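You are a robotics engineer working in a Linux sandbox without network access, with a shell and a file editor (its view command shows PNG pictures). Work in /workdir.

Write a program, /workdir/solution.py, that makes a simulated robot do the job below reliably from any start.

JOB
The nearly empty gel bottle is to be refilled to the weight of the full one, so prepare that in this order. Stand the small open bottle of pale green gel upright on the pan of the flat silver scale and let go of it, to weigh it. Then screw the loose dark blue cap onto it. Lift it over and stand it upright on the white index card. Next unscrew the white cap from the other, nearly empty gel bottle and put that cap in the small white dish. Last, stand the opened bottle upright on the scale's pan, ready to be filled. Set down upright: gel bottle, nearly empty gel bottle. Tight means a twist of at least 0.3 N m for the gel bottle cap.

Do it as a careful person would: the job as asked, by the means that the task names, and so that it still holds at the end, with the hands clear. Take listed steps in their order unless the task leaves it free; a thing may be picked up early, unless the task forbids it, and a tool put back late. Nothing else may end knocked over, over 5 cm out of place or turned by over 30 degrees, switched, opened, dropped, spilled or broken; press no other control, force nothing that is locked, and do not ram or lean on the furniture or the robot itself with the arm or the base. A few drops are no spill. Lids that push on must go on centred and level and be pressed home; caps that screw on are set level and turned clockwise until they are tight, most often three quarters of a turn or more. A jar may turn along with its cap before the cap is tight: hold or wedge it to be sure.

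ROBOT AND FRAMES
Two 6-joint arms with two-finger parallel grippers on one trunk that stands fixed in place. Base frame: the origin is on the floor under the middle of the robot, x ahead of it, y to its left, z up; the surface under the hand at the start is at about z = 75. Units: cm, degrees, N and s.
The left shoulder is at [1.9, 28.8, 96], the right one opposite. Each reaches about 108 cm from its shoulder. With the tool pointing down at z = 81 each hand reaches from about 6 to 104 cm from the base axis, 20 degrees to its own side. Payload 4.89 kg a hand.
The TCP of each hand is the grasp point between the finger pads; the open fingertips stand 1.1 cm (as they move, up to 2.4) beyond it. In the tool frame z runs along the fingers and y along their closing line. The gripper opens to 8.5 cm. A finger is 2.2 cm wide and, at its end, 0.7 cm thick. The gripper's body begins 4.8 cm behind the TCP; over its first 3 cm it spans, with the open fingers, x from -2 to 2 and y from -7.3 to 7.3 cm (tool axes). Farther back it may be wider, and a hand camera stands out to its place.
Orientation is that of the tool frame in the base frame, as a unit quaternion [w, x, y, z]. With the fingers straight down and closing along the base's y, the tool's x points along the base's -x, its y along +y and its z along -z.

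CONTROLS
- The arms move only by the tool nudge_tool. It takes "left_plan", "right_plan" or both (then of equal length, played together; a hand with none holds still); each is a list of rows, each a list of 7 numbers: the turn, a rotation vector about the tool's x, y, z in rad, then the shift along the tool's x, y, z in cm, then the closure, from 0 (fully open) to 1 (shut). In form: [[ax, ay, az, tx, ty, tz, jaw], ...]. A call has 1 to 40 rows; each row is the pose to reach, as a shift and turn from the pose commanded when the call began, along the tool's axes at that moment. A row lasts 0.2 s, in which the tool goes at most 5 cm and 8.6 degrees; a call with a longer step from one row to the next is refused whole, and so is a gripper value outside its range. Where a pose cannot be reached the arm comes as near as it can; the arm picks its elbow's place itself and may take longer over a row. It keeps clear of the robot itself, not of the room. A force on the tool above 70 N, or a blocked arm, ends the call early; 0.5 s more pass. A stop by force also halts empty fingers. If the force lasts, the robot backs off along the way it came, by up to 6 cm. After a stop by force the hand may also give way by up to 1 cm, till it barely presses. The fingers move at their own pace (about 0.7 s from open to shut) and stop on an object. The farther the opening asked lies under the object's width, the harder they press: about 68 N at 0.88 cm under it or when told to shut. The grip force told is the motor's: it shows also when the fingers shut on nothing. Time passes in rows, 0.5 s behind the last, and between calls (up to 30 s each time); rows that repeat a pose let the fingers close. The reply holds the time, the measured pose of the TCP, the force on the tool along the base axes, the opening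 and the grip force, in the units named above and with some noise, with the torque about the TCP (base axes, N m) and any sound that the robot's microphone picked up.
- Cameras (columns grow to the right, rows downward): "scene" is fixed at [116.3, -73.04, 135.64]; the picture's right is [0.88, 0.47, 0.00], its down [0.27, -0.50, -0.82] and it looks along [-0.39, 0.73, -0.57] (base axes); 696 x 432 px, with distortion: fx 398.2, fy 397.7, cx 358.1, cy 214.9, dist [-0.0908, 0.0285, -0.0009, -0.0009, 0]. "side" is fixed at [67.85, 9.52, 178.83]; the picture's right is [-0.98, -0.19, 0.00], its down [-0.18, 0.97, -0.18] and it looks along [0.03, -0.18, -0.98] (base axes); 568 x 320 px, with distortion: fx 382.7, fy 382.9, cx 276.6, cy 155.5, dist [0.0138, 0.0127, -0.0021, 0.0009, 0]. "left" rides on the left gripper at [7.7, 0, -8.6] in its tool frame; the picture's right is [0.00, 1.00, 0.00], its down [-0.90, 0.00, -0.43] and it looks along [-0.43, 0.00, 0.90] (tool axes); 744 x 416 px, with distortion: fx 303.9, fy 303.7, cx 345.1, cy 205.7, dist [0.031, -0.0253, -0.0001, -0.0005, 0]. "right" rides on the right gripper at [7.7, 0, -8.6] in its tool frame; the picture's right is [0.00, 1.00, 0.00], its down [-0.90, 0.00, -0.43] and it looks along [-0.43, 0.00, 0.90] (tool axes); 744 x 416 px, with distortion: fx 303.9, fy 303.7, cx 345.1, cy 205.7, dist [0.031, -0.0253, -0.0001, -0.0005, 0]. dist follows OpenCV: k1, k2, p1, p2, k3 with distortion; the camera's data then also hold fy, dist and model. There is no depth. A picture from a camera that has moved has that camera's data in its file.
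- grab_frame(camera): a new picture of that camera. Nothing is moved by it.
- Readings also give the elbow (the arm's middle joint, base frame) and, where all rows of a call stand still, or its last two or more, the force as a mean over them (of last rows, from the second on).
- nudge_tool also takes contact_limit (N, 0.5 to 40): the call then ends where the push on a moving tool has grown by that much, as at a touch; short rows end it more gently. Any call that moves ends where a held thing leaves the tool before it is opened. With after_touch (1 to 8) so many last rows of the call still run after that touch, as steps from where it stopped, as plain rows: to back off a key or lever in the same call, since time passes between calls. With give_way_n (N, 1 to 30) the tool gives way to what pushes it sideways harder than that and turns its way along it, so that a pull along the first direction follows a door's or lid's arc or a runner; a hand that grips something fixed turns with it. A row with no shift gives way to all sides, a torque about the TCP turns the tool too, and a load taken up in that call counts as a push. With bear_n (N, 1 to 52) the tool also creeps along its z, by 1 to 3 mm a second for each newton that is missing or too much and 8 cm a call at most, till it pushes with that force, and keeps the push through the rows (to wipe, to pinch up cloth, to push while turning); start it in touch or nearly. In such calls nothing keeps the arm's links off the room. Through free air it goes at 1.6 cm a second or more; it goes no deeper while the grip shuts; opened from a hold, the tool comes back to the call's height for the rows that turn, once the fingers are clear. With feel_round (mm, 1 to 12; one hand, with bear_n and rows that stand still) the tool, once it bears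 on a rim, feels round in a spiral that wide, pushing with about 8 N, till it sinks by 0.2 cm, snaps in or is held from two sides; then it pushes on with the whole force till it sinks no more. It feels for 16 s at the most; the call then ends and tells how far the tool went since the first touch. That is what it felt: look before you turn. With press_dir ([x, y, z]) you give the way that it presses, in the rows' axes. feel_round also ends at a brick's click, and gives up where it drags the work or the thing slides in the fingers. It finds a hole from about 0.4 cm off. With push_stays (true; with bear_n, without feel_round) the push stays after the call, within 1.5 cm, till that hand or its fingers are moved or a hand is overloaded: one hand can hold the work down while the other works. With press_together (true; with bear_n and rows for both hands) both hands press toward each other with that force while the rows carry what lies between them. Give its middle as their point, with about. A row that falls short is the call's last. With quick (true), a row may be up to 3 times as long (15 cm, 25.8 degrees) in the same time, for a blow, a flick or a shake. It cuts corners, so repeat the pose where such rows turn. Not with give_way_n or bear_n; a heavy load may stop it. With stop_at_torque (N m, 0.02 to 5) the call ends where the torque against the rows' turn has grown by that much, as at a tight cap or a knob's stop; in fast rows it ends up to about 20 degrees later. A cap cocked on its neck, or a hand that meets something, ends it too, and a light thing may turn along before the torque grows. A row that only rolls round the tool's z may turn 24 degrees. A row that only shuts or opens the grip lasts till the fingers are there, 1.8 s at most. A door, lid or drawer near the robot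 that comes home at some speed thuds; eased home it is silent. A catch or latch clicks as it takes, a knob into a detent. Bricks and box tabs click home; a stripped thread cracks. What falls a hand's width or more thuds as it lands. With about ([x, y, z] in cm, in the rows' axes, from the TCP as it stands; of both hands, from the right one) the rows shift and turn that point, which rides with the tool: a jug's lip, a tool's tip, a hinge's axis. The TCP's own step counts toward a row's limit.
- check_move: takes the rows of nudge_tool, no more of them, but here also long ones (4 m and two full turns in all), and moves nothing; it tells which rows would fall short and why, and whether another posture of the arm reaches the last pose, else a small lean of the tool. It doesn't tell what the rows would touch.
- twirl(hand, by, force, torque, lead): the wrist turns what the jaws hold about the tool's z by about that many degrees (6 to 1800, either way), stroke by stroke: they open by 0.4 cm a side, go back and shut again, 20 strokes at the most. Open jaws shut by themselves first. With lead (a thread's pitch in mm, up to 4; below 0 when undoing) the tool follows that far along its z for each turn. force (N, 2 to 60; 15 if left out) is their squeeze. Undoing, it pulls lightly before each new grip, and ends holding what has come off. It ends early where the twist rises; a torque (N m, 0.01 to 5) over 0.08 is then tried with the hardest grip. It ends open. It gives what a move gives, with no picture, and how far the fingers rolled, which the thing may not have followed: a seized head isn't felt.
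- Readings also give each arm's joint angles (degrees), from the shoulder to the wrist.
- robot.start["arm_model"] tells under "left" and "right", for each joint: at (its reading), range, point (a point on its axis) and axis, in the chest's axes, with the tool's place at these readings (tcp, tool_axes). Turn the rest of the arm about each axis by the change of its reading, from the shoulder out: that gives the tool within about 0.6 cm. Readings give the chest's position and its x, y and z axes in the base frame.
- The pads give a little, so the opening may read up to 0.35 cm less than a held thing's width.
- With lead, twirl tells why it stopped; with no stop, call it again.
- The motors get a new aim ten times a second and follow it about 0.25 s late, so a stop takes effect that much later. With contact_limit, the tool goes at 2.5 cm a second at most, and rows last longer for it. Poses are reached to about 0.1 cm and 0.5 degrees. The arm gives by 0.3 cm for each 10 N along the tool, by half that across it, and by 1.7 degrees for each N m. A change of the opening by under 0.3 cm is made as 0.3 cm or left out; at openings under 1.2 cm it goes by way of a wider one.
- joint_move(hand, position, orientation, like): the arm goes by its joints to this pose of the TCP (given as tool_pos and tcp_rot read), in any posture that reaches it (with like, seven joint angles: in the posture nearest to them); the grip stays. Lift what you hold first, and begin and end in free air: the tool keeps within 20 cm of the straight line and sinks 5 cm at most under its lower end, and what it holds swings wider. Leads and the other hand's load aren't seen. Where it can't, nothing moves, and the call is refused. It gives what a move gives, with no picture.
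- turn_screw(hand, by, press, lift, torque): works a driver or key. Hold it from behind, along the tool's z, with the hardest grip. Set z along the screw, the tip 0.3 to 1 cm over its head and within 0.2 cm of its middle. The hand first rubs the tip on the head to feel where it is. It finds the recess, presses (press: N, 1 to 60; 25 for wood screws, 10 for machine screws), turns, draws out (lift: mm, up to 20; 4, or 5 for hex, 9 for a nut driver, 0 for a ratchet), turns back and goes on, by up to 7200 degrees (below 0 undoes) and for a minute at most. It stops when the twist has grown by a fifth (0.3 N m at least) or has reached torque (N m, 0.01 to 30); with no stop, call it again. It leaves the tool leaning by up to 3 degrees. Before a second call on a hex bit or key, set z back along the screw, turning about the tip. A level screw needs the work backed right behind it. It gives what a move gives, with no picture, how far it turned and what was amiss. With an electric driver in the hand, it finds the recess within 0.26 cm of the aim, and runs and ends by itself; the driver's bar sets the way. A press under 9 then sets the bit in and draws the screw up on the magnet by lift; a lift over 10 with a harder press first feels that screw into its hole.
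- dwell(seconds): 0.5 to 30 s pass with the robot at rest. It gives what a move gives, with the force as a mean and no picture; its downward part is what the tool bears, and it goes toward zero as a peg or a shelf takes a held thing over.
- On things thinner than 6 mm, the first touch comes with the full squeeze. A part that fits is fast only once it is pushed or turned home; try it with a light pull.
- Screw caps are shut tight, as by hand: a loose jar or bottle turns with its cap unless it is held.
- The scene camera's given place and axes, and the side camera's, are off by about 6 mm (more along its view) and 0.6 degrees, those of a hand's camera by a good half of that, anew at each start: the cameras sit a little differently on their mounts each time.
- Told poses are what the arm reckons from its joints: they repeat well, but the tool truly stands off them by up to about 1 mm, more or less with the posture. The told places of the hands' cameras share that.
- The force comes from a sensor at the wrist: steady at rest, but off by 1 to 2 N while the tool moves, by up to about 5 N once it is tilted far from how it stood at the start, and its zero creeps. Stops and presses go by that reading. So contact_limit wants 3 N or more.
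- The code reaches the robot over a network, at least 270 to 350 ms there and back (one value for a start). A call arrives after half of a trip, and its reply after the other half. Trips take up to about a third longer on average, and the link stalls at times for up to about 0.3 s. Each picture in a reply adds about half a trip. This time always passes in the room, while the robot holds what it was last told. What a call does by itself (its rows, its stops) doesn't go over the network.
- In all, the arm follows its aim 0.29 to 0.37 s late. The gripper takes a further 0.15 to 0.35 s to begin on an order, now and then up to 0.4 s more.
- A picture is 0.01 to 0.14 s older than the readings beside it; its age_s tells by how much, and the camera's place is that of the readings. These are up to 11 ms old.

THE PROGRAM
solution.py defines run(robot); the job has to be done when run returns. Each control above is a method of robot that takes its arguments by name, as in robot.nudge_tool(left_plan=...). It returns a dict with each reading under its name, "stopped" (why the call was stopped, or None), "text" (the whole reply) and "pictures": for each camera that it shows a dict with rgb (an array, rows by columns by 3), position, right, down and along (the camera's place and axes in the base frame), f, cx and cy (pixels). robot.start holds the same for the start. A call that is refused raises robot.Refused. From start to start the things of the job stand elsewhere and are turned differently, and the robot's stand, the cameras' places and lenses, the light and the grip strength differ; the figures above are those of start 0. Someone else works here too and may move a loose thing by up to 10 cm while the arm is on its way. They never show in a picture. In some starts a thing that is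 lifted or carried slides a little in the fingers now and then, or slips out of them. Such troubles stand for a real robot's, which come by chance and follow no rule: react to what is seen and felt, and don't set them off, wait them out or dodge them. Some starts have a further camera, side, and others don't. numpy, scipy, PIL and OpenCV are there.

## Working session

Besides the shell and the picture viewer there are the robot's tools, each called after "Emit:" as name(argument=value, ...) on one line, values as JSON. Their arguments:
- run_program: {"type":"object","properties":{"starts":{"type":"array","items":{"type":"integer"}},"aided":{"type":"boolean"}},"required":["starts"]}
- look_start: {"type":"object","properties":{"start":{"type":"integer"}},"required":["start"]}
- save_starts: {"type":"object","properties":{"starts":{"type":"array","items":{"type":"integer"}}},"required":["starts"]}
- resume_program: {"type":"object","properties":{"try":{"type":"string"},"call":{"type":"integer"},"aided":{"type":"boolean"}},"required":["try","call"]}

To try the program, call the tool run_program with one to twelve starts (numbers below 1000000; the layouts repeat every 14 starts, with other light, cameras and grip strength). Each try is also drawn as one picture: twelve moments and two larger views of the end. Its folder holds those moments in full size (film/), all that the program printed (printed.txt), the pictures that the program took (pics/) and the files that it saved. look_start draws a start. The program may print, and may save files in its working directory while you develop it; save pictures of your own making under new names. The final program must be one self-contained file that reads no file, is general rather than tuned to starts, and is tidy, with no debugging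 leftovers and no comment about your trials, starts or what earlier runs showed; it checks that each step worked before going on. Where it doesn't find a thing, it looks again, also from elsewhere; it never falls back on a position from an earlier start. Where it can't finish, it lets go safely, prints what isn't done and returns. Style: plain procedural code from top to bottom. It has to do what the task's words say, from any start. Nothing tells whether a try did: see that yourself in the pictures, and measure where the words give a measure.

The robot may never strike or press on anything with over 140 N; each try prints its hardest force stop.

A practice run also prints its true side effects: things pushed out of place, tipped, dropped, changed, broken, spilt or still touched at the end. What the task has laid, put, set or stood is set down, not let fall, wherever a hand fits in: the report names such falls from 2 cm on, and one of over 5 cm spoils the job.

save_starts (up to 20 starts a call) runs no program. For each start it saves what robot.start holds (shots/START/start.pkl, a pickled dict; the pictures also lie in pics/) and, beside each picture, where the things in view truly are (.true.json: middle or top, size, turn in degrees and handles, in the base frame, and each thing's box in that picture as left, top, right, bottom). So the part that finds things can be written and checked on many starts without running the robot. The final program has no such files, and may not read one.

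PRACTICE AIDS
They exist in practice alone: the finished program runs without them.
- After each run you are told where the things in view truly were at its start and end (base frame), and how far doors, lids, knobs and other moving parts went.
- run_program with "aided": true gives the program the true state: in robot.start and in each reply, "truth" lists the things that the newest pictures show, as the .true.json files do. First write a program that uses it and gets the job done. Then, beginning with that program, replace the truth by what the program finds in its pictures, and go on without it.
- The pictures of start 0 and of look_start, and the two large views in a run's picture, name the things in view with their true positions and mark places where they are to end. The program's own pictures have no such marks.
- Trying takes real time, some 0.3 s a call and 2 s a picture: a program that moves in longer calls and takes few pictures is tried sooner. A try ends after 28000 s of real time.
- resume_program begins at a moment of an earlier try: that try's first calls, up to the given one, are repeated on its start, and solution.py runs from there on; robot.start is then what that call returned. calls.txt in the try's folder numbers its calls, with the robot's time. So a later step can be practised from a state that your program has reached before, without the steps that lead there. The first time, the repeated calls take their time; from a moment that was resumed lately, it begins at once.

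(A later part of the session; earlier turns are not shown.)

Emit:
run_program(starts=[63,64,65,66,67,68,69,70,71,72,73,74])

```text
start 63: the program ran to its end; ended at 678 s after 208 calls; force stops 0; side effects: none; picture: runs/024_start63/film.png
truly, at the start (base frame, cm): hand gel bottle middle [74.9, -18.0, 79.4], turned -9.0 degrees; parts scale pan top [71.6, 25.0, 76.8], turned -90.0 degrees; index card middle [65.3, -6.1, 75.1], turned -30.0 degrees; nearly empty gel bottle middle [82.1, -10.9, 79.4], turned 92.0 degrees; white gel bottle cap middle [82.1, -10.9, 83.6], turned 92.0 degrees; small dish middle [102.0, 5.0, 76.3], turned 161.0 degrees; parts scale tare button middle [61.2, 19.5, 76.9], slid to -0.0 (shut 0.0, open 0.2); parts scale middle [69.8, 25.0, 75.9], turned -90.0 degrees; white press top middle [82.1, -10.9, 85.0], turned to 0.0 degrees (shut 0.0, open 20.0)
truly, at the end (base frame, cm): hand gel bottle middle [64.8, -6.1, 79.7], turned 8.0 degrees; parts scale pan top [71.6, 25.0, 76.8], turned -90.0 degrees; index card middle [65.3, -6.1, 75.1], turned -30.0 degrees; nearly empty gel bottle middle [71.9, 25.0, 81.2], turned -7.0 degrees; white gel bottle cap middle [101.7, 4.9, 76.4], turned 58.0 degrees; small dish middle [102.0, 5.0, 76.3], turned 161.0 degrees; parts scale tare button middle [61.2, 19.5, 76.9], slid to -0.0 (shut 0.0, open 0.2); parts scale middle [69.8, 25.0, 75.9], turned -90.0 degrees
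truly, parts that move: parts scale tare button slides from 0 (shut) to 2 (open) mm: -0 at the start, -0 to -0 on the way, -0 at the end; white press top turns from 0 (shut) to 20 (open) degrees: 0 at the start, 0 to 0 on the way, 0 at the end; blue press top turns from 0 (shut) to 20 (open) degrees: 0 at the start, 0 to 0 on the way, 0 at the end; front thumb screw turns from 0 (shut) to 720 (open) degrees: 0 at the start, 0 to 0 on the way, 0 at the end
The job is done.

start 64: the program ran to its end; ended at 592 s after 184 calls; force stops 0; side effects: none; picture: runs/024_start64/film.png
truly, at the start (base frame, cm): hand gel bottle middle [62.6, -12.0, 79.4], turned -41.0 degrees; parts scale pan top [84.0, 25.0, 76.8], turned -90.0 degrees; index card middle [79.8, -32.3, 75.1], turned -169.0 degrees; nearly empty gel bottle middle [73.2, -6.1, 79.4], turned 26.0 degrees; white gel bottle cap middle [73.2, -6.1, 83.6], turned 26.0 degrees; small dish middle [95.8, 7.0, 76.3], turned -131.0 degrees; parts scale tare button middle [73.6, 19.5, 76.9], slid to -0.0 (shut 0.0, open 0.2); white press top middle [73.2, -6.1, 85.0], turned to 0.0 degrees (shut 0.0, open 20.0); parts scale middle [82.2, 25.0, 75.9], turned -90.0 degrees
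truly, at the end (base frame, cm): hand gel bottle middle [79.9, -32.4, 79.7], turned -7.0 degrees; parts scale pan top [84.0, 25.0, 76.8], turned -90.0 degrees; index card middle [79.8, -32.3, 75.1], turned -169.0 degrees; nearly empty gel bottle middle [84.2, 24.8, 81.2], turned -5.0 degrees; white gel bottle cap middle [95.5, 6.7, 76.4], turned 32.0 degrees; small dish middle [95.8, 7.0, 76.3], turned -131.0 degrees; blue press top middle [79.9, -32.4, 85.2], turned to 0.0 degrees (shut 0.0, open 20.0); gel bottle cap middle [79.9, -32.4, 83.8], turned 56.0 degrees; parts scale tare button middle [73.6, 19.5, 76.9], slid to -0.0 (shut 0.0, open 0.2)
truly, parts that move: parts scale tare button slides from 0 (shut) to 2 (open) mm: -0 at the start, -0 to -0 on the way, -0 at the end; white press top turns from 0 (shut) to 20 (open) degrees: 0 at the start, 0 to 0 on the way, 0 at the end; blue press top turns from 0 (shut) to 20 (open) degrees: 0 at the start, 0 to 0 on the way, 0 at the end; test button slides from 0 (shut) to 2 (open) mm: -0 at the start, -0 to -0 on the way, -0 at the end; battery tester lid turns from 0 (shut) to 125 (open) degrees: -0 at the start, -0 to -0 on the way, -0 at the end; front thumb screw turns from 0 (shut) to 720 (open) degrees: 0 at the start, 0 to 0 on the way, 0 at the end; back thumb screw turns from 0 (shut) to 720 (open) degrees: 0 at the start, 0 to 0 on the way, 0 at the end
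The job is done.

start 65: the program ran to its end; ended at 587 s after 181 calls; force stops 0; side effects: none; picture: runs/024_start65/film.png
truly, at the start (base frame, cm): hand gel bottle middle [71.5, -18.0, 79.4], turned -84.0 degrees; parts scale pan top [66.8, 20.4, 76.8], turned -90.0 degrees; index card middle [74.0, -27.3, 75.1], turned -44.0 degrees; nearly empty gel bottle middle [62.7, 3.3, 79.4], turned 154.0 degrees; white gel bottle cap middle [62.7, 3.3, 83.6], turned 154.0 degrees; small dish middle [100.1, 13.4, 76.3], turned -28.0 degrees; parts scale middle [65.0, 20.4, 75.9], turned -90.0 degrees; white press top middle [62.7, 3.3, 85.0], turned to 0.0 degrees (shut 0.0, open 20.0); parts scale tare button middle [56.4, 14.9, 76.9], slid to -0.0 (shut 0.0, open 0.2); front thumb screw middle [88.9, -46.0, 75.8], turned to 0.0 degrees (shut 0.0, open 720.0); video adapter middle [90.2, -38.6, 75.9], turned 0.0 degrees; monitor lead plug middle [90.2, -44.1, 75.8], turned 0.0 degrees; back thumb screw middle [91.4, -46.0, 75.8], turned to 0.0 degrees (shut 0.0, open 720.0); rechargeable battery middle [78.7, 47.9, 77.8], turned 95.0 degrees; rechargeable battery middle [82.3, 47.9, 77.8], turned -16.0 degrees; rechargeable battery middle [78.7, 51.5, 77.8], turned 58.0 degrees
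truly, at the end (base frame, cm): hand gel bottle middle [73.9, -27.4, 79.7], turned -179.0 degrees; parts scale pan top [66.8, 20.4, 76.8], turned -90.0 degrees; index card middle [74.0, -27.3, 75.1], turned -44.0 degrees; nearly empty gel bottle middle [66.7, 20.4, 81.2], turned 172.0 degrees; white gel bottle cap middle [100.0, 13.6, 76.4], turned -144.0 degrees; small dish middle [100.1, 13.4, 76.3], turned -28.0 degrees; blue press top middle [73.9, -27.4, 85.2], turned to 0.0 degrees (shut 0.0, open 20.0); gel bottle cap middle [73.9, -27.4, 83.8], turned 61.0 degrees; parts scale middle [65.0, 20.4, 75.9], turned -90.0 degrees; parts scale tare button middle [56.4, 14.9, 76.9], slid to -0.0 (shut 0.0, open 0.2); rechargeable battery middle [78.7, 47.9, 77.8], turned 95.0 degrees; rechargeable battery middle [78.7, 51.5, 77.8], turned 58.0 degrees; rechargeable battery middle [78.7, 55.1, 77.8], turned 21.0 degrees; rechargeable battery middle [82.3, 47.9, 77.8], turned -16.0 degrees
truly, parts that move: white press top turns from 0 (shut) to 20 (open) degrees: 0 at the start, 0 to 0 on the way, 0 at the end; parts scale tare button slides from 0 (shut) to 2 (open) mm: -0 at the start, -0 to -0 on the way, -0 at the end; front thumb screw turns from 0 (shut) to 720 (open) degrees: 0 at the start, 0 to 0 on the way, 0 at the end; back thumb screw turns from 0 (shut) to 720 (open) degrees: 0 at the start, 0 to 0 on the way, 0 at the end; blue press top turns from 0 (shut) to 20 (open) degrees: 0 at the start, 0 to 0 on the way, 0 at the end; battery tester lid turns from 0 (shut) to 125 (open) degrees: -0 at the start, -0 to -0 on the way, -0 at the end; test button slides from 0 (shut) to 2 (open) mm: -0 at the start, -0 to -0 on the way, -0 at the end
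The job is done.

start 66: the program ran to its end; ended at 617 s after 189 calls; force stops 0; side effects: none; picture: runs/024_start66/film.png
truly, at the start (base frame, cm): hand gel bottle middle [63.5, 0.3, 79.4], turned 19.0 degrees; parts scale pan top [76.8, 25.9, 76.8], turned -90.0 degrees; index card middle [74.2, -27.9, 75.1], turned -156.0 degrees; nearly empty gel bottle middle [70.2, 1.5, 79.4], turned 32.0 degrees; white gel bottle cap middle [70.2, 1.5, 83.6], turned 32.0 degrees; small dish middle [91.1, -7.4, 76.3], turned -74.0 degrees; parts scale tare button middle [66.4, 20.4, 76.9], slid to -0.0 (shut 0.0, open 0.2); white press top middle [70.2, 1.5, 85.0], turned to 0.0 degrees (shut 0.0, open 20.0); parts scale middle [75.0, 25.9, 75.9], turned -90.0 degrees
truly, at the end (base frame, cm): hand gel bottle middle [74.2, -27.9, 79.7], turned 0.0 degrees; parts scale pan top [76.8, 25.9, 76.8], turned -90.0 degrees; index card middle [74.2, -27.9, 75.1], turned -156.0 degrees; nearly empty gel bottle middle [76.5, 26.0, 81.2], turned -3.0 degrees; white gel bottle cap middle [91.2, -7.4, 76.4], turned 28.0 degrees; small dish middle [91.1, -7.4, 76.3], turned -74.0 degrees; blue press top middle [74.2, -27.9, 85.2], turned to 0.0 degrees (shut 0.0, open 20.0); gel bottle cap middle [74.2, -27.9, 83.8], turned 64.0 degrees; parts scale tare button middle [66.4, 20.4, 76.9], slid to -0.0 (shut 0.0, open 0.2); parts scale middle [75.0, 25.9, 75.9], turned -90.0 degrees
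truly, parts that move: parts scale tare button slides from 0 (shut) to 2 (open) mm: -0 at the start, -0 to -0 on the way, -0 at the end; white press top turns from 0 (shut) to 20 (open) degrees: 0 at the start, 0 to 0 on the way, 0 at the end; blue press top turns from 0 (shut) to 20 (open) degrees: 0 at the start, 0 to 0 on the way, 0 at the end; front thumb screw turns from 0 (shut) to 720 (open) degrees: 0 at the start, 0 to 0 on the way, 0 at the end; test button slides from 0 (shut) to 2 (open) mm: -0 at the start, -0 to -0 on the way, -0 at the end
The job is done.

start 67: the program ran to its end; ended at 571 s after 182 calls; force stops 0; side effects: none; picture: runs/024_start67/film.png
truly, at the start (base frame, cm): hand gel bottle middle [72.6, 2.5, 79.4], turned 154.0 degrees; parts scale pan top [61.1, 15.0, 76.8], turned -90.0 degrees; index card middle [55.3, -26.5, 75.1], turned -110.0 degrees; nearly empty gel bottle middle [54.8, -0.1, 79.4], turned 162.0 degrees; white gel bottle cap middle [54.8, -0.1, 83.6], turned 162.0 degrees; small dish middle [95.7, 6.2, 76.3], turned -6.0 degrees; parts scale middle [59.3, 15.0, 75.9], turned -90.0 degrees; white press top middle [54.8, -0.1, 85.0], turned to 0.0 degrees (shut 0.0, open 20.0); parts scale tare button middle [50.7, 9.5, 76.9], slid to -0.0 (shut 0.0, open 0.2); rechargeable battery middle [78.7, 37.9, 77.8], turned 95.0 degrees; rechargeable battery middle [78.7, 41.5, 77.8], turned 58.0 degrees; rechargeable battery middle [82.3, 37.9, 77.8], turned -16.0 degrees; rechargeable battery middle [78.7, 45.1, 77.8], turned 21.0 degrees; rechargeable battery middle [82.3, 41.5, 77.8], turned -53.0 degrees; battery rack middle [80.5, 41.5, 76.1], turned -90.0 degrees; large steel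 washer middle [82.1, 9.9, 75.2], turned -90.0 degrees
truly, at the end (base frame, cm): hand gel bottle middle [55.7, -26.1, 79.7], turned 174.0 degrees; parts scale pan top [61.1, 15.0, 76.8], turned -90.0 degrees; index card middle [55.3, -26.5, 75.1], turned -110.0 degrees; nearly empty gel bottle middle [61.5, 15.5, 81.2], turned 167.0 degrees; white gel bottle cap middle [96.1, 5.6, 76.4], turned -153.0 degrees; small dish middle [95.7, 6.1, 76.3], turned -6.0 degrees; blue press top middle [55.7, -26.1, 85.2], turned to 0.0 degrees (shut 0.0, open 20.0); gel bottle cap middle [55.7, -26.1, 83.8], turned 64.0 degrees; rechargeable battery middle [78.7, 41.5, 77.8], turned 58.0 degrees; rechargeable battery middle [78.7, 45.1, 77.8], turned 21.0 degrees; rechargeable battery middle [78.7, 37.9, 77.8], turned 95.0 degrees; parts scale middle [59.3, 15.0, 75.9], turned -90.0 degrees; battery rack middle [80.5, 41.5, 76.1], turned -90.0 degrees; rechargeable battery middle [82.3, 41.5, 77.8], turned -53.0 degrees; rechargeable battery middle [82.3, 45.1, 77.8], turned -90.0 degrees; rechargeable battery middle [82.3, 37.9, 77.8], turned -16.0 degrees
truly, parts that move: white press top turns from 0 (shut) to 20 (open) degrees: 0 at the start, 0 to 0 on the way, 0 at the end; parts scale tare button slides from 0 (shut) to 2 (open) mm: -0 at the start, -0 to -0 on the way, -0 at the end; blue press top turns from 0 (shut) to 20 (open) degrees: 0 at the start, 0 to 0 on the way, 0 at the end; test button slides from 0 (shut) to 2 (open) mm: -0 at the start, -0 to -0 on the way, -0 at the end; battery tester lid turns from 0 (shut) to 125 (open) degrees: -0 at the start, -0 to -0 on the way, -0 at the end
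The job is done.

start 68: the program ran to its end; ended at 533 s after 173 calls; force stops 0; side effects: none; picture: runs/024_start68/film.png
truly, at the start (base frame, cm): hand gel bottle middle [71.7, -9.0, 79.4], turned 113.0 degrees; parts scale pan top [70.9, 15.0, 76.8], turned -90.0 degrees; index card middle [55.8, -23.5, 75.1], turned 112.0 degrees; nearly empty gel bottle middle [68.4, -26.8, 79.4], turned -168.0 degrees; white gel bottle cap middle [68.4, -26.8, 83.6], turned -168.0 degrees; small dish middle [89.9, -11.1, 76.3], turned -94.0 degrees; white press top middle [68.4, -26.8, 85.0], turned to 0.0 degrees (shut 0.0, open 20.0); parts scale tare button middle [60.5, 9.5, 76.9], slid to -0.0 (shut 0.0, open 0.2); parts scale middle [69.1, 15.0, 75.9], turned -90.0 degrees; blue press top middle [77.0, -21.0, 77.4], turned to 0.0 degrees (shut 0.0, open 20.0); gel bottle cap middle [77.0, -21.0, 76.0], turned -90.0 degrees; video adapter middle [90.2, -48.5, 75.9], turned 0.0 degrees; monitor lead plug middle [90.2, -54.0, 75.8], turned 0.0 degrees; front thumb screw middle [88.9, -56.0, 75.8], turned to 0.0 degrees (shut 0.0, open 720.0); back thumb screw middle [91.4, -56.0, 75.8], turned to 0.0 degrees (shut 0.0, open 720.0); power lead middle [98.2, -45.6, 75.4]
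truly, at the end (base frame, cm): hand gel bottle middle [55.1, -23.6, 79.7], turned -172.0 degrees; parts scale pan top [70.9, 15.0, 76.8], turned -90.0 degrees; index card middle [55.8, -23.5, 75.1], turned 112.0 degrees; nearly empty gel bottle middle [70.5, 14.7, 81.2], turned -148.0 degrees; white gel bottle cap middle [89.5, -11.2, 76.4], turned -168.0 degrees; small dish middle [89.9, -11.1, 76.3], turned -94.0 degrees; blue press top middle [55.1, -23.6, 85.2], turned to 0.0 degrees (shut 0.0, open 20.0); gel bottle cap middle [55.1, -23.6, 83.8], turned -77.0 degrees; rechargeable battery middle [78.7, 41.5, 77.8], turned 58.0 degrees; rechargeable battery middle [78.7, 45.1, 77.8], turned 21.0 degrees; rechargeable battery middle [78.7, 37.9, 77.8], turned 95.0 degrees; battery rack middle [80.5, 41.5, 76.1], turned -90.0 degrees; rechargeable battery middle [82.3, 41.5, 77.8], turned -53.0 degrees; rechargeable battery middle [82.3, 45.1, 77.8], turned -90.0 degrees; rechargeable battery middle [82.3, 37.9, 77.8], turned -16.0 degrees
truly, parts that move: white press top turns from 0 (shut) to 20 (open) degrees: 0 at the start, 0 to 0 on the way, 0 at the end; parts scale tare button slides from 0 (shut) to 2 (open) mm: -0 at the start, -0 to -0 on the way, -0 at the end; blue press top turns from 0 (shut) to 20 (open) degrees: 0 at the start, 0 to 0 on the way, 0 at the end; front thumb screw turns from 0 (shut) to 720 (open) degrees: 0 at the start, 0 to 0 on the way, 0 at the end; back thumb screw turns from 0 (shut) to 720 (open) degrees: 0 at the start, 0 to 0 on the way, 0 at the end; test button slides from 0 (shut) to 2 (open) mm: -0 at the start, -0 to -0 on the way, -0 at the end
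The job is done.

start 69: the program ran to its end; ended at 589 s after 180 calls; force stops 0; side effects: none; picture: runs/024_start69/film.png
truly, at the start (base frame, cm): hand gel bottle middle [71.0, -7.0, 79.4], turned 19.0 degrees; parts scale pan top [74.8, 20.0, 76.8], turned -90.0 degrees; index card middle [65.9, -47.6, 75.1], turned 48.0 degrees; nearly empty gel bottle middle [54.4, 11.1, 79.4], turned 136.0 degrees; white gel bottle cap middle [54.4, 11.1, 83.6], turned 136.0 degrees; small dish middle [95.7, -7.9, 76.3], turned 118.0 degrees; white press top middle [54.4, 11.1, 85.0], turned to 0.0 degrees (shut 0.0, open 20.0); parts scale tare button middle [64.4, 14.5, 76.9], slid to -0.0 (shut 0.0, open 0.2); parts scale middle [73.0, 20.0, 75.9], turned -90.0 degrees; rechargeable battery middle [78.7, 42.9, 77.8], turned 95.0 degrees; rechargeable battery middle [78.7, 46.5, 77.8], turned 58.0 degrees; rechargeable battery middle [82.3, 42.9, 77.8], turned -16.0 degrees; rechargeable battery middle [82.3, 46.5, 77.8], turned -53.0 degrees; rechargeable battery middle [78.7, 50.1, 77.8], turned 21.0 degrees; blue press top middle [77.0, -16.0, 77.4], turned to 0.0 degrees (shut 0.0, open 20.0); battery rack middle [80.5, 46.5, 76.1], turned -90.0 degrees
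truly, at the end (base frame, cm): hand gel bottle middle [65.7, -47.6, 79.7], turned -16.0 degrees; parts scale pan top [74.8, 20.0, 76.8], turned -90.0 degrees; index card middle [65.9, -47.6, 75.1], turned 48.0 degrees; nearly empty gel bottle middle [74.7, 19.7, 81.2], turned 172.0 degrees; white gel bottle cap middle [95.5, -8.2, 76.4], turned -166.0 degrees; small dish middle [95.7, -7.9, 76.3], turned 118.0 degrees; blue press top middle [65.7, -47.6, 85.2], turned to 0.0 degrees (shut 0.0, open 20.0); gel bottle cap middle [65.7, -47.6, 83.8], turned -131.0 degrees; rechargeable battery middle [78.7, 42.9, 77.8], turned 95.0 degrees; rechargeable battery middle [78.7, 46.5, 77.8], turned 58.0 degrees; rechargeable battery middle [78.7, 50.1, 77.8], turned 21.0 degrees; parts scale tare button middle [64.4, 14.5, 76.9], slid to -0.0 (shut 0.0, open 0.2); rechargeable battery middle [82.3, 42.9, 77.8], turned -16.0 degrees; battery rack middle [80.5, 46.5, 76.1], turned -90.0 degrees; rechargeable battery middle [82.3, 46.5, 77.8], turned -53.0 degrees
truly, parts that move: white press top turns from 0 (shut) to 20 (open) degrees: 0 at the start, 0 to 0 on the way, 0 at the end; parts scale tare button slides from 0 (shut) to 2 (open) mm: -0 at the start, -0 to -0 on the way, -0 at the end; blue press top turns from 0 (shut) to 20 (open) degrees: 0 at the start, 0 to 0 on the way, 0 at the end; test button slides from 0 (shut) to 2 (open) mm: -0 at the start, -0 to -0 on the way, -0 at the end; front thumb screw turns from 0 (shut) to 720 (open) degrees: 0 at the start, 0 to 0 on the way, 0 at the end; back thumb screw turns from 0 (shut) to 720 (open) degrees: 0 at the start, 0 to 0 on the way, 0 at the end; motor test rig lid turns from 0 (shut) to 125 (open)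 degrees: -0 at the start, -0 to -0 on the way, -0 at the end; motor switch slides from 0 (shut) to 12 (open) mm: 0 at the start, 0 to 0 on the way, 0 at the end
The job is done.

start 70: the program ran to its end; ended at 581 s after 185 calls; force stops 0; side effects: none; picture: runs/024_start70/film.png
truly, at the start (base frame, cm): hand gel bottle middle [66.6, -20.3, 79.4], turned 8.0 degrees; parts scale pan top [71.8, 16.4, 76.8], turned -90.0 degrees; index card middle [76.1, -39.5, 75.1], turned -148.0 degrees; nearly empty gel bottle middle [56.2, 1.4, 79.4], turned 70.0 degrees; white gel bottle cap middle [56.2, 1.4, 83.6], turned 70.0 degrees; small dish middle [104.4, 3.9, 76.3], turned 71.0 degrees; white press top middle [56.2, 1.4, 85.0], turned to 0.0 degrees (shut 0.0, open 20.0); parts scale tare button middle [61.4, 10.9, 76.9], slid to -0.0 (shut 0.0, open 0.2); parts scale middle [70.0, 16.4, 75.9], turned -90.0 degrees
truly, at the end (base frame, cm): hand gel bottle middle [76.7, -39.4, 79.7], turned -8.0 degrees; parts scale pan top [71.8, 16.4, 76.8], turned -90.0 degrees; index card middle [76.1, -39.5, 75.1], turned -148.0 degrees; nearly empty gel bottle middle [72.4, 16.9, 81.2], turned -15.0 degrees; white gel bottle cap middle [104.4, 3.4, 76.4], turned 37.0 degrees; small dish middle [104.4, 3.9, 76.3], turned 71.0 degrees; blue press top middle [76.7, -39.4, 85.2], turned to 0.0 degrees (shut 0.0, open 20.0); gel bottle cap middle [76.7, -39.4, 83.8], turned -79.0 degrees
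truly, parts that move: white press top turns from 0 (shut) to 20 (open) degrees: 0 at the start, 0 to 0 on the way, 0 at the end; parts scale tare button slides from 0 (shut) to 2 (open) mm: -0 at the start, -0 to -0 on the way, -0 at the end; blue press top turns from 0 (shut) to 20 (open) degrees: 0 at the start, 0 to 0 on the way, 0 at the end; front thumb screw turns from 0 (shut) to 720 (open) degrees: 0 at the start, 0 to 0 on the way, 0 at the end; back thumb screw turns from 0 (shut) to 720 (open) degrees: 0 at the start, 0 to 0 on the way, 0 at the end; motor switch slides from 0 (shut) to 12 (open) mm: 0 at the start, 0 to 0 on the way, 0 at the end; motor test rig lid turns from 0 (shut) to 125 (open) degrees: -0 at the start, -0 to -0 on the way, -0 at the end
The job is done.

start 71: the program ran to its end; ended at 618 s after 191 calls; force stops 0; side effects: none; picture: runs/024_start71/film.png
truly, at the start (base frame, cm): hand gel bottle middle [74.4, 7.1, 79.4], turned -138.0 degrees; parts scale pan top [71.8, 24.0, 76.8], turned -90.0 degrees; index card middle [76.1, -5.0, 75.1], turned -31.0 degrees; nearly empty gel bottle middle [57.9, -1.7, 79.4], turned 108.0 degrees; white gel bottle cap middle [57.9, -1.7, 83.6], turned 108.0 degrees; small dish middle [94.2, -4.4, 76.3], turned 144.0 degrees; white press top middle [57.9, -1.7, 85.0], turned to 0.0 degrees (shut 0.0, open 20.0); parts scale tare button middle [61.4, 18.5, 76.9], slid to -0.0 (shut 0.0, open 0.2); parts scale middle [70.0, 24.0, 75.9], turned -90.0 degrees; blue press top middle [82.0, -16.0, 77.4], turned to 0.0 degrees (shut 0.0, open 20.0); gel bottle cap middle [82.0, -16.0, 76.0], turned -90.0 degrees; rechargeable battery middle [83.7, 42.9, 77.8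], turned 95.0 degrees; rechargeable battery middle [83.7, 46.5, 77.8], turned 58.0 degrees; rechargeable battery middle [87.3, 42.9, 77.8], turned -16.0 degrees; rechargeable battery middle [83.7, 50.1, 77.8], turned 21.0 degrees
truly, at the end (base frame, cm): hand gel bottle middle [75.6, -5.2, 79.7], turned -168.0 degrees; parts scale pan top [71.8, 24.0, 76.8], turned -90.0 degrees; index card middle [76.1, -5.0, 75.1], turned -31.0 degrees; nearly empty gel bottle middle [71.3, 24.0, 81.2], turned -7.0 degrees; white gel bottle cap middle [94.1, -4.4, 76.4], turned 8.0 degrees; small dish middle [94.2, -4.4, 76.3], turned 145.0 degrees; parts scale tare button middle [61.4, 18.5, 76.9], slid to -0.0 (shut 0.0, open 0.2); parts scale middle [70.0, 24.0, 75.9], turned -90.0 degrees
truly, parts that move: white press top turns from 0 (shut) to 20 (open) degrees: 0 at the start, 0 to 0 on the way, 0 at the end; parts scale tare button slides from 0 (shut) to 2 (open) mm: -0 at the start, -0 to -0 on the way, -0 at the end; blue press top turns from 0 (shut) to 20 (open) degrees: 0 at the start, 0 to 0 on the way, 0 at the end; test button slides from 0 (shut) to 2 (open) mm: -0 at the start, -0 to -0 on the way, -0 at the end
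The job is done.

start 72: the program ran to its end; ended at 357 s after 98 calls; force stops 0; side effects: none; picture: runs/024_start72/film.png
truly, at the start (base frame, cm): hand gel bottle middle [58.0, -1.9, 79.4], turned 124.0 degrees; parts scale pan top [59.6, 25.0, 76.8], turned -90.0 degrees; index card middle [62.4, -44.1, 75.1], turned -154.0 degrees; nearly empty gel bottle middle [66.1, -17.0, 79.4], turned 100.0 degrees; white gel bottle cap middle [66.1, -17.0, 83.6], turned 100.0 degrees; small dish middle [90.2, 5.7, 76.3], turned 69.0 degrees; white press top middle [66.1, -17.0, 85.0], turned to 0.0 degrees (shut 0.0, open 20.0); parts scale middle [57.8, 25.0, 75.9], turned -90.0 degrees; parts scale tare button middle [49.2, 19.5, 76.9], slid to -0.0 (shut 0.0, open 0.2); large steel washer middle [80.7, 19.9, 75.2], turned -90.0 degrees; blue press top middle [77.0, -11.0, 77.4], turned to 0.0 degrees (shut 0.0, open 20.0); gel bottle cap middle [77.0, -11.0, 76.0], turned -90.0 degrees; video adapter middle [90.2, -38.6, 75.9], turned 0.0 degrees; rechargeable battery middle [78.7, 47.9, 77.8], turned 95.0 degrees; front thumb screw middle [88.9, -46.0, 75.8], turned to 0.0 degrees (shut 0.0, open 720.0); monitor lead plug middle [90.2, -44.1, 75.8], turned 0.0 degrees
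truly, at the end (base frame, cm): hand gel bottle middle [58.0, -1.9, 79.4], turned 124.0 degrees; parts scale pan top [59.6, 25.0, 76.8], turned -90.0 degrees; index card middle [62.4, -44.1, 75.1], turned -154.0 degrees; nearly empty gel bottle middle [66.1, -17.0, 79.4], turned 100.0 degrees; white gel bottle cap middle [66.1, -17.0, 83.6], turned 100.0 degrees; small dish middle [90.2, 5.7, 76.3], turned 69.0 degrees; parts scale middle [57.8, 25.0, 75.9], turned -90.0 degrees; parts scale tare button middle [49.2, 19.5, 76.9], slid to -0.0 (shut 0.0, open 0.2); white press top middle [66.1, -17.0, 85.0], turned to 0.0 degrees (shut 0.0, open 20.0); rechargeable battery middle [78.7, 47.9, 77.8], turned 95.0 degrees; rechargeable battery middle [78.7, 51.5, 77.8], turned 58.0 degrees; rechargeable battery middle [78.7, 55.1, 77.8], turned 21.0 degrees; rechargeable battery middle [82.3, 47.9, 77.8], turned -16.0 degrees
truly, parts that move: white press top turns from 0 (shut) to 20 (open) degrees: 0 at the start, 0 to 0 on the way, 0 at the end; parts scale tare button slides from 0 (shut) to 2 (open) mm: -0 at the start, -0 to -0 on the way, -0 at the end; blue press top turns from 0 (shut) to 20 (open) degrees: 0 at the start, 0 to 0 on the way, 0 at the end; front thumb screw turns from 0 (shut) to 720 (open) degrees: 0 at the start, 0 to 0 on the way, 0 at the end; back thumb screw turns from 0 (shut) to 720 (open) degrees: 0 at the start, 0 to 0 on the way, 0 at the end; motor test rig lid turns from 0 (shut) to 125 (open) degrees: -0 at the start, -0 to -0 on the way, -0 at the end; motor switch slides from 0 (shut) to 12 (open) mm: 0 at the start, 0 to 0 on the way, 0 at the end; power bank button slides from 0 (shut) to 2 (open) mm: -0 at the start, -0 to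 -0 on the way, -0 at the end
Setback: could not find the blue cap.
Setback: could not find the blue cap.
Setback: could not find the blue cap.
Setback: could not find the blue cap.
Setback: could not find the blue cap.
Setback: could not find the blue cap.
Setback: could not find the blue cap.
Setback: could not find the blue cap.
Not done: find the things; weigh the full bottle; screw the blue cap onto it; stand it on the card; unscrew the white cap; put the white cap in the dish; stand the opened bottle on the scale.

start 73: the program ran to its end; ended at 565 s after 178 calls; force stops 0; side effects: none; picture: runs/024_start73/film.png
truly, at the start (base frame, cm): hand gel bottle middle [70.7, 7.0, 79.4], turned -97.0 degrees; parts scale pan top [71.8, 31.3, 76.8], turned -90.0 degrees; index card middle [66.3, -16.1, 75.1], turned -138.0 degrees; nearly empty gel bottle middle [56.9, 13.4, 79.4], turned 6.0 degrees; white gel bottle cap middle [56.9, 13.4, 83.6], turned 6.0 degrees; small dish middle [81.6, 3.3, 76.3], turned -101.0 degrees; white press top middle [56.9, 13.4, 85.0], turned to 0.0 degrees (shut 0.0, open 20.0); parts scale tare button middle [61.4, 25.8, 76.9], slid to -0.0 (shut 0.0, open 0.2); parts scale middle [70.0, 31.3, 75.9], turned -90.0 degrees; blue press top middle [82.0, -11.0, 77.4], turned to 0.0 degrees (shut 0.0, open 20.0); gel bottle cap middle [82.0, -11.0, 76.0], turned -90.0 degrees
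truly, at the end (base frame, cm): hand gel bottle middle [66.4, -16.5, 79.7], turned 6.0 degrees; parts scale pan top [71.8, 31.3, 76.8], turned -90.0 degrees; index card middle [66.3, -16.1, 75.1], turned -138.0 degrees; nearly empty gel bottle middle [72.0, 30.7, 81.2], turned -1.0 degrees; white gel bottle cap middle [81.7, 3.3, 76.4], turned 20.0 degrees; small dish middle [81.6, 3.3, 76.3], turned -101.0 degrees; parts scale tare button middle [61.4, 25.8, 76.9], slid to -0.0 (shut 0.0, open 0.2); parts scale middle [70.0, 31.3, 75.9], turned -90.0 degrees; blue press top middle [66.4, -16.5, 85.2], turned to 0.0 degrees (shut 0.0, open 20.0); gel bottle cap middle [66.4, -16.5, 83.8], turned 61.0 degrees
truly, parts that move: white press top turns from 0 (shut) to 20 (open) degrees: 0 at the start, 0 to 0 on the way, 0 at the end; parts scale tare button slides from 0 (shut) to 2 (open) mm: -0 at the start, -0 to -0 on the way, -0 at the end; blue press top turns from 0 (shut) to 20 (open) degrees: 0 at the start, 0 to 0 on the way, 0 at the end; front thumb screw turns from 0 (shut) to 720 (open) degrees: 0 at the start, 0 to 0 on the way, 0 at the end; test button slides from 0 (shut) to 2 (open) mm: -0 at the start, -0 to -0 on the way, -0 at the end
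The job is done.

start 74: the program ran to its end; ended at 581 s after 182 calls; force stops 0; side effects: none; picture: runs/024_start74/film.png
truly, at the start (base frame, cm): hand gel bottle middle [77.1, -38.7, 79.4], turned 175.0 degrees; parts scale pan top [71.8, 10.1, 76.8], turned -90.0 degrees; index card middle [64.0, -47.5, 75.1], turned 36.0 degrees; nearly empty gel bottle middle [73.5, -26.1, 79.4], turned -157.0 degrees; white gel bottle cap middle [73.5, -26.1, 83.6], turned -157.0 degrees; small dish middle [101.1, -0.8, 76.3], turned 73.0 degrees; white press top middle [73.5, -26.1, 85.0], turned to 0.0 degrees (shut 0.0, open 20.0); parts scale tare button middle [61.4, 4.6, 76.9], slid to -0.0 (shut 0.0, open 0.2); parts scale middle [70.0, 10.1, 75.9], turned -90.0 degrees
truly, at the end (base frame, cm): hand gel bottle middle [64.5, -47.9, 79.7], turned 157.0 degrees; parts scale pan top [71.8, 10.1, 76.8], turned -90.0 degrees; index card middle [64.0, -47.5, 75.1], turned 36.0 degrees; nearly empty gel bottle middle [72.4, 9.9, 81.2], turned -150.0 degrees; white gel bottle cap middle [101.9, -1.1, 76.4], turned -133.0 degrees; small dish middle [101.1, -0.8, 76.3], turned 73.0 degrees; blue press top middle [64.5, -47.9, 85.2], turned to 0.0 degrees (shut 0.0, open 20.0); gel bottle cap middle [64.5, -47.9, 83.8], turned 37.0 degrees
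truly, parts that move: white press top turns from 0 (shut) to 20 (open) degrees: 0 at the start, 0 to 0 on the way, 0 at the end; parts scale tare button slides from 0 (shut) to 2 (open) mm: -0 at the start, -0 to -0 on the way, -0 at the end; blue press top turns from 0 (shut) to 20 (open) degrees: 0 at the start, 0 to 0 on the way, 0 at the end; front thumb screw turns from 0 (shut) to 720 (open) degrees: 0 at the start, 0 to 0 on the way, 0 at the end; back thumb screw turns from 0 (shut) to 720 (open) degrees: 0 at the start, 0 to 0 on the way, 0 at the end; motor switch slides from 0 (shut) to 12 (open) mm: 0 at the start, 0 to 0 on the way, 0 at the end; motor test rig lid turns from 0 (shut) to 125 (open) degrees: -0 at the start, -0 to -0 on the way, -0 at the end; battery tester lid turns from 0 (shut) to 125 (open) degrees: -0 at the start, -0 to -0 on the way, -0 at the end
The job is done.
```

```bash
cd /workdir && sed -n 330,700p solution.py
```

```text
def flip_left_wrist(flipped):
    """Changes the left arm between its posture for working from above and that for holding from the side."""
    if is_flipped("left") != flipped:
        side_pose, top_pose = np.r_[55, 28, TABLE + 27, 150, HOLD_LEAN], np.r_[55, 28, TABLE + 27, 0, 0]
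        travel("left", top_pose if flipped else side_pose, FULL_OPENING)
        goal = side_pose if flipped else top_pose
        x, y, z, w = Rotation.from_matrix(axes_of(goal)).as_quat()
        command("joint_move", hand="left", position=goal[:3].tolist(), orientation=[w, x, y, z],
                like=[-10, 10, 0, 125, 30, -50, -10] if flipped else [0, 5, 0, 100, 105, 90, 0])
        if is_flipped("left") != flipped:
            raise Setback("the left wrist did not change its posture")


def park(hand):
    if hand == "left":
        flip_left_wrist(False)
    if np.linalg.norm(pose_of(hand)[:3] - PARK[hand][:3]) > 2:
        travel(hand, PARK[hand], FULL_OPENING)


def unclamp():
    """The left hand lets go of the bottle that it steadies."""
    if steadied:
        park("right")
        set_jaws("left", 6.0)
        steadied.clear()
        rise("left")


def call_up(hand):
    """Makes room for one hand to work from above; a left hand that steadies a bottle stays for the right one."""
    if hand == "left":
        park("right")
        unclamp()
        flip_left_wrist(False)
    elif not steadied:
        park("left")


# ---------------------------------------------------------------- seeing

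def ramp(values, low, high):
    return np.clip((values - low) / (high - low), 0, 1)


def project(view, points):
    """The pixels and depths of points in a view."""
    local = (points - view["position"]) @ np.array([view["right"], view["down"], view["along"]]).T
    depth = np.maximum(local[..., 2:], 1.0)
    flat = np.clip(local[..., :2] / depth, -4, 4)
    square = np.minimum((flat ** 2).sum(-1, keepdims=True), 2.2)
    bent = flat * (1 + view["dist"][0] * square + view["dist"][1] * square ** 2)
    return (bent * view["f"] + [view["cx"], view["cy"]]).astype(np.float32), depth[..., 0]


def sample(image, pixels):
    """An image's values at rows of pixels; zero outside the picture."""
    return cv2.remap(image, pixels.astype(np.float32), None, cv2.INTER_LINEAR)


def paint(mask, view, corners, value):
    pixels, depth = project(view, corners)
    if depth.mean() > 3:
        cv2.fillConvexPoly(mask, cv2.convexHull(pixels.round().astype(np.int32)), value)


def ring(length, width, height, roundness=1.0):
    """Points round a level ellipse; with less roundness it tends to a rectangle."""
    spokes = unit(np.arange(24) * 15 + 7.5).T
    return np.c_[np.sign(spokes) * np.abs(spokes) ** roundness * [length, width], np.full(len(spokes), height)]


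def rings_of(name, grown=0.0):
    """A thing's shape as rings round its axis, from the bottom up."""
    length, width, height = np.add(SIZE[name], (grown, grown, 0))
    if is_bottle(name):
        radius, top = (SIZE[BLUE][0] + grown, height) if name in cap_on else (0.8 + grown, SHOULDER + 1.2)
        rings = [ring(length - 0.1, width - 0.05, 0.1, 0.8), ring(length, width, SHOULDER, 0.8),
                 ring(radius, radius, CAP_TIGHT), ring(radius, radius, top + 2 * grown)]
    elif name in (SCALE, CARD):
        rings = [ring(length, width, height, 0.2 if name == SCALE else 0.0)]
    else:
        taper = 1.3 if name == DISH else 0.0
        rings = [ring(length - taper, width - taper, 0), ring(length, width, height - 0.1)]
    return [np.roll(points, 1, 1) + [-height / 2, 0, width - grown] for points in rings] if name in lying else rings


def placed(rings, places):
    """The points of rings for each of many places [x, y, yaw, z]."""
    x, y, z = np.concatenate(rings).T
    cos, sin = unit(places[:, 2:3])
    return np.stack([cos * x - sin * y, sin * x + cos * y, 0 * cos + z], -1) + places[:, None, [0, 1, 3]]


def solids_of_hand(hand, own):
    """The corners of solids that enclose a gripper and its load, and the arm if it is not the camera's own."""
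    place, axes = measured(hand)
    inner = now[hand + "_gripper_width"] / 2 - 0.3
    tip = FINGER_TIP + 0.3 - 1.2 * (inner / 4) ** 2
    pad = [(x, inner + y, z) for x in (-1.4, 1.4) for y, z in ((0, tip), (1.3, tip), (0, -3), (2.5, -3))]
    knuckle = [(x, y, z) for x in (-2.2, 2.2) for y, z in ((inner + 0.4, -1.5), (inner + 2.6, -1.5), (1, -6), (8, -6))]
    solids = [place + np.multiply(part, [1, side, 1]) @ axes.T for part in (pad, knuckle) for side in (1, -1)]
    if hand in held:
        solids.append(placed(rings_of(held[hand][0], 0.4), np.insert(foot_of_load(hand), 2, pose_of(hand)[3])[None])[0])
    if not own:
        centres, radii = balls_of(hand, pose_of(hand)[None], 2 * inner, is_flipped(hand))
        solids += [centre + 1.3 * radius * np.r_[np.eye(3), -np.eye(3)] for centre, radius in zip(centres[0], radii)]
    return solids


def view_of(picture, camera_hand):
    """Adds to a picture its colours, as lightness, redness and yellowness, and where no hand is in the way.

    The wooden table top serves as the reference for brightness and colour cast.
    """
    red, green, blue = np.log(cv2.GaussianBlur(picture["rgb"].astype(np.float32), (0, 0), 0.9) + 6).transpose(2, 0, 1)
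    colours = np.dstack([green, red - green, green - blue])
    wood = (colours[..., 1] > 0.15) & (colours[..., 2] > 0.3)
    if wood.any():
        colours += WOOD - np.median(colours[wood], 0)
    view = dict(picture, colours=colours, clear=np.ones(green.shape, np.float32))
    for hand in SIDE:
        for corners in solids_of_hand(hand, hand == camera_hand):
            paint(view["clear"], view, corners, 0)
    return view


def mask_for(name, view):
    """The part of a view that other things do not explain; of those that may bear the thing, only the rim is out."""
    mask = view["clear"].copy()
    for other in things.keys() - {name}:
        free = np.ones_like(mask)
        paint(free, view, placed(rings_of(other, 0.8 if other in BEARERS else 0.2), things[other][None])[0], 0)
        if other in (SCALE, CARD) and is_bottle(name) or other in BEARERS and name in (BLUE, WHITE):
            top = rings_of(other, -0.8)[-1]
            top[:, 0] = np.maximum(top[:, 0], -PAN_BACK)
            paint(free, view, placed([top], things[other][None])[0], 1)
        mask *= free
    return mask


def outline(view, solids, count, band):
    """Evenly spread pixels round the silhouettes of solids, and from each a step of so many cm outward."""
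    pixels, depth = project(view, solids)
    directions = unit(np.arange(0, 360, 15) + 4).astype(np.float32)
    corners = np.take_along_axis(pixels, (pixels @ directions).argmax(1)[..., None], 1)
    edges = np.roll(corners, -1, 1) - corners
    lengths = np.linalg.norm(edges, axis=-1) + 1e-4
    ends = lengths.cumsum(1)
    along = (np.arange(count) + 0.5) / count * ends[:, -1:]
    edge = np.arange(len(solids))[:, None], (along[..., None] > ends[:, None]).sum(-1)
    tangents = edges[edge] / lengths[edge][..., None]
    points = corners[edge] + edges[edge] - tangents * (ends[edge] - along)[..., None]
    return points, tangents[..., ::-1] * [1, -1] * np.maximum(band * view["f"] / depth.mean(1), 1.5)[:, None, None]


def likeness(name, colours, red_around=WOOD[1] - 0.04):
    """How well colours fit a thing, from 0 to 1.

    A clear bottle is merely greener than what is around it, and a loose white cap may show its shaded inside.
    """
    light, red, yellow = np.moveaxis(colours, -1, 0)
    if name == BLUE:
        return ramp(yellow, 0.0, -0.2) * ramp(light, 0.1, -0.1)
    if is_bottle(name):
        return ramp(red_around - red, 0.01, 0.06) * ramp(light, -1.2, -0.8)
    darkest = {SCALE: -0.5, DISH: -0.3, CARD: 0.0, WHITE: -0.1 if EMPTY in cap_on else -0.7}[name]
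    return ramp(np.hypot(red, 0.6 * yellow), 0.27, 0.14) * ramp(light, darkest - 0.3, darkest)


def contrast(name, inner, rim, outer):
    """How much the colours across an outline speak for a thing's edge, from 0 to 1."""
    weights = np.array([3.0, 7.0, 4.0], np.float32)
    step = np.linalg.norm((inner - outer) * weights, axis=-1)
    if is_bottle(name):
        line = np.linalg.norm((rim - outer) * weights, axis=-1)
        greener = outer[..., 1] - np.minimum(inner[..., 1], rim[..., 1])
        return 0.5 * ramp(np.maximum(step, line), 0.07, 0.55) + 0.5 * ramp(greener, 0.005, 0.06)
    if name == WHITE:
        return ramp(inner[..., 0] - outer[..., 0], 0.02, 0.25) * (0.3 + 0.7 * likeness(name, inner))
    return ramp(step, 0.1, 1.6) * (0.3 + 0.7 * likeness(name, inner))


def agreement(name, solids, views, masks, band, count):
    """How well the views show a thing as each of the solids: by its edge, taken so many cm wide, and its colour."""
    edge, seen, colour, filled = np.zeros((4, len(solids)))
    for view, mask in zip(views, masks):
        points, outward = outline(view, solids, count, band)
        clear = sample(mask, points - outward) * sample(mask, points + outward)
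        across = [sample(view["colours"], points + shift * outward) for shift in (-1, 0, 1)]
        edge += (contrast(name, *across) * clear).mean(1)
        seen += clear.mean(1)
        middle = points.mean(1, keepdims=True)
        inside = middle + (points - middle) * np.resize([0.25, 0.55, 0.8], count)[:, None]
        clear = sample(mask, inside)
        red_around = np.median(across[2][..., 1], 1, keepdims=True)
        colour += (likeness(name, sample(view["colours"], inside), red_around) * clear).mean(1)
        filled += clear.mean(1)
    least = 0.5 if len(views) == 1 else 1.0
    return edge / np.maximum(seen, least) * (0.3 + 0.7 * colour / np.maximum(filled, least))


def match(name, places, views, masks, band, count):
    """The scores of a thing at many places.

    A cap's side mirrors what is near it, so the white one, and one that is on a bottle, are known by their top.
    """
    rings = rings_of(name)
    top = rings[-2 if name in lying else -1:]
    scores = agreement(name, placed(top if name == WHITE else rings, places), views, masks, band, count)
    if name in cap_on:
        return np.sqrt(scores * agreement(cap_on[name], placed(top, places), views, masks, band, count // 2))
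    return scores


def supported(name, places):
    """The places, with the height on which the thing would stand at each."""
    places = np.c_[places[:, :3], np.full(len(places), TABLE)]
    for other in things.keys() & set(BEARERS) if name not in BEARERS else ():
        places[distance_to(other, places[:, [0, 1, 3]]) == 0, 3] = middle_of(other)[2]
    return places


def refine(name, place, views, masks):
    """The best fit near a rough place, and its score."""
    length, width, _ = size_of(name)
    for step, band in ((0.4, 0.4), (0.2, 0.25), (0.1, 0.18)):
        shifts = step * np.arange(-2, 3)
        turns = [0] if length == width else step * np.arange(-3, 4) * (75 if length < 2 else 10)
        places = supported(name, place + grid_of(shifts, shifts, turns, [0]))
        scores = match(name, places, views, masks, band, 48)
        place = places[np.argmax(scores)]
    return scores.max(), place


def candidates(name, views, masks, near):
    """The best fits of a thing to the views, with their scores: within 13 cm of near, or anywhere in reach."""
    length, width, _ = size_of(name)
    step = 1.0 if name in BEARERS else 0.7
    if near is None:
        places = grid_of(np.arange(40, 112, step), np.arange(-62, 46, step), [0], [0])
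    else:
        places = grid_of(*[np.arange(-13, 13.1, step)] * 2, [0], [0])
        places = near + places[np.linalg.norm(places, axis=1) < 13]
    if name == WHITE:
        places = places[link["clutter"].query(places[:, :2])[0] > 2]
    places = supported(name, places)
    cores = placed([ring(0.6 * width, 0.6 * width, points[:, 2].mean())[::3] for points in rings_of(name)], places)
    seen, fitting = np.zeros((2, len(places)))
    for view, mask in zip(views, masks):
        pixels = project(view, cores)[0]
        seen += sample(mask, pixels).mean(1)
        fitting += (sample(mask, pixels) * likeness(name, sample(view["colours"], pixels))).mean(1)
    places = places[np.argsort(-fitting / np.maximum(seen, 0.5))[:1500]]
    turns = [0] if length == width else np.arange(0, 360 if name in lying else 180, 60 if length < 2 else 12)
    places = (places[:, None] + grid_of([0], [0], turns, [0])).reshape(-1, 4)
    scores = match(name, places, views, masks, 0.8 * step, 24)
    fits = []
    for _ in range(4):
        best = places[np.argmax(scores)]
        fits.append(refine(name, best, views, masks))
        scores[np.linalg.norm(places[:, :2] - best[:2], axis=1) < 1.6] = -1
    return fits if near is None else fits + [refine(name, near, views, masks)]


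def yaw_of_bottle(name, place, view):
    """The turn at which the dark line round a bottle's shoulder fits best."""
    mask = view["clear"].copy()
    if name in cap_on:
        paint(mask, view, placed(rings_of(name, 0.05)[2:], place[None])[0], 0)
    shifts = np.linspace(-0.24, 0.24, 7)
    places = place + grid_of(shifts, shifts, np.arange(0, 180, 4), [0.4])
    points, outward = outline(view, placed(rings_of(name)[1:2], places), 40, 0.15)
    inner, rim, outer = (sample(view["colours"], points + shift * outward)[..., 0] for shift in (-1, 0, 1))
    clear = sample(mask, points - outward) * sample(mask, points + outward)
    dark = ramp(outer - rim, 0, 0.2) + ramp(np.minimum(inner, outer) - rim, -0.02, 0.08)
    return places[np.argmax((dark * clear).sum(1) / np.maximum(clear.sum(1), 15)), 2]


def judge_posture(name, views, masks, near):
    """Notes whether a thing lies on its side."""
    lying.discard(name)
    as_standing = max(score for score, _ in candidates(name, views, masks, near))
    lying.add(name)
    as_lying = max(score for score, _ in candidates(name, views, masks, near))
    if as_lying < max(SURE_LYING[name], as_standing * (1.0 if name == WHITE else 0.8)):
        lying.discard(name)


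def locate(name, views, near=None):
    """The place [x, y, yaw, z] at which the views show a thing, or None. A fit where it was last counts for more."""
    masks = [mask_for(name, view) for view in views]
    if name in upset and name not in well_known:
        judge_posture(name, views, masks, near)
    fits = candidates(name, views, masks, near)
    bonus = 1.5 if name in BEARERS else 1.15
    fits = [(score * (bonus if near is not None and np.linalg.norm(place[:2] - near[:2]) < MOVED else 1), place)
            for score, place in fits if score > SURE[name]]
    if not fits:
        return None
    place = max(fits, key=lambda fit: fit[0])[1]
    if is_bottle(name) and name not in lying and len(views) == 1:
        place[2] = yaw_of_bottle(name, place, views[0])
    return place


def is_gone(name, view):
    """Whether a view plainly shows that a thing is not at its noted place."""
    place, mask = things[name], mask_for(name, view)
    in_view = sample(mask, project(view, placed(rings_of(name), place[None]))[0]).mean() > 0.9
    near = np.linalg.norm(place[:2] - view["position"][:2]) < 25
    return in_view and near and refine(name, place, [view], [mask])[0] < 0.25


def clutter_in(views):
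    """The points of the table that no view shows as bare wood and that none of the job's things explains."""
    points = grid_of(np.arange(40, 118, 0.7), np.arange(-68, 58, 0.7), [TABLE])
    seen, wood = np.zeros((2, len(points)), bool)
    for view in views:
        pixels = project(view, points[:, None])[0]
        light, red, yellow = sample(view["colours"], pixels)[:, 0].T
        clear = sample(mask_for(None, view), pixels)[:, 0] > 0.99
        seen |= clear
        wood |= clear & (red > 0.15) & (yellow > 0.15) & (light > -0.7)
    explained = np.min([distance_to(name, points) for name in things], 0) < 1.5
    return points[seen & ~wood & ~explained, :2]


# ---------------------------------------------------------------- looking

def take_view(hand):
    return view_of(command("grab_frame", camera=hand)["pictures"][hand], hand)


def viewpoint(hand, xy, distance, forward, heading):
    """A pose in reach whose camera sees a place from as nearly above as can be, so many degrees ahead of it."""
    poses = grid_of([0], [0], [0], heading + np.arange(-180, 180, 15), np.arange(0, 41, 10))
    axes = axes_of(poses)
    sight = axes @ [-np.sin(np.radians(forward)), 0, np.cos(np.radians(forward))]
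    poses[:, :3] = np.r_[xy[:2], TABLE] - distance * sight - axes @ CAMERA
    poses[:, 2] = np.maximum(poses[:, 2], HOVER)
    usable = in_reach(hand, poses) & (gaps_of(hand, poses, FULL_OPENING).min(1) > 1.5)
    if not usable.any():
        return None
    costs = poses[:, 4] / 5 + np.abs(poses[:, 3] - heading) / 45 + np.abs(arm_layout(hand, poses, False)[1]) / 150
    return poses[np.argmin(np.where(usable, costs, np.inf))]


def survey(names, least_views):
    """Searches the table from high up for the named things, from more places as long as one is missing."""
    views, missing = [], list(names)
    unclamp()
    call_up("right")
    for x, y, heading in ((60, -28, 0), (60, 0, 0), (66, 4, 50), (72, -30, 70), (70, 2, -40), (72, -45, 20)):
        travel("right", np.array([x, y, TABLE + 33, heading, 0.0]), FULL_OPENING)
        views.append(take_view("right"))
        for name in missing[:] if len(views) >= least_views else ():
            place = locate(name, views)
            if place is not None:
                things[name] = place
                missing.remove(name)
        if not missing:
            return views
    raise Setback("could not find the " + " and the ".join(missing))


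def note_place(name, view):
    """Notes where a view shows a thing. Returns how far that is from its last place, or None if it is not seen."""
    place = locate(name, [view], things[name])
    if place is None:
```

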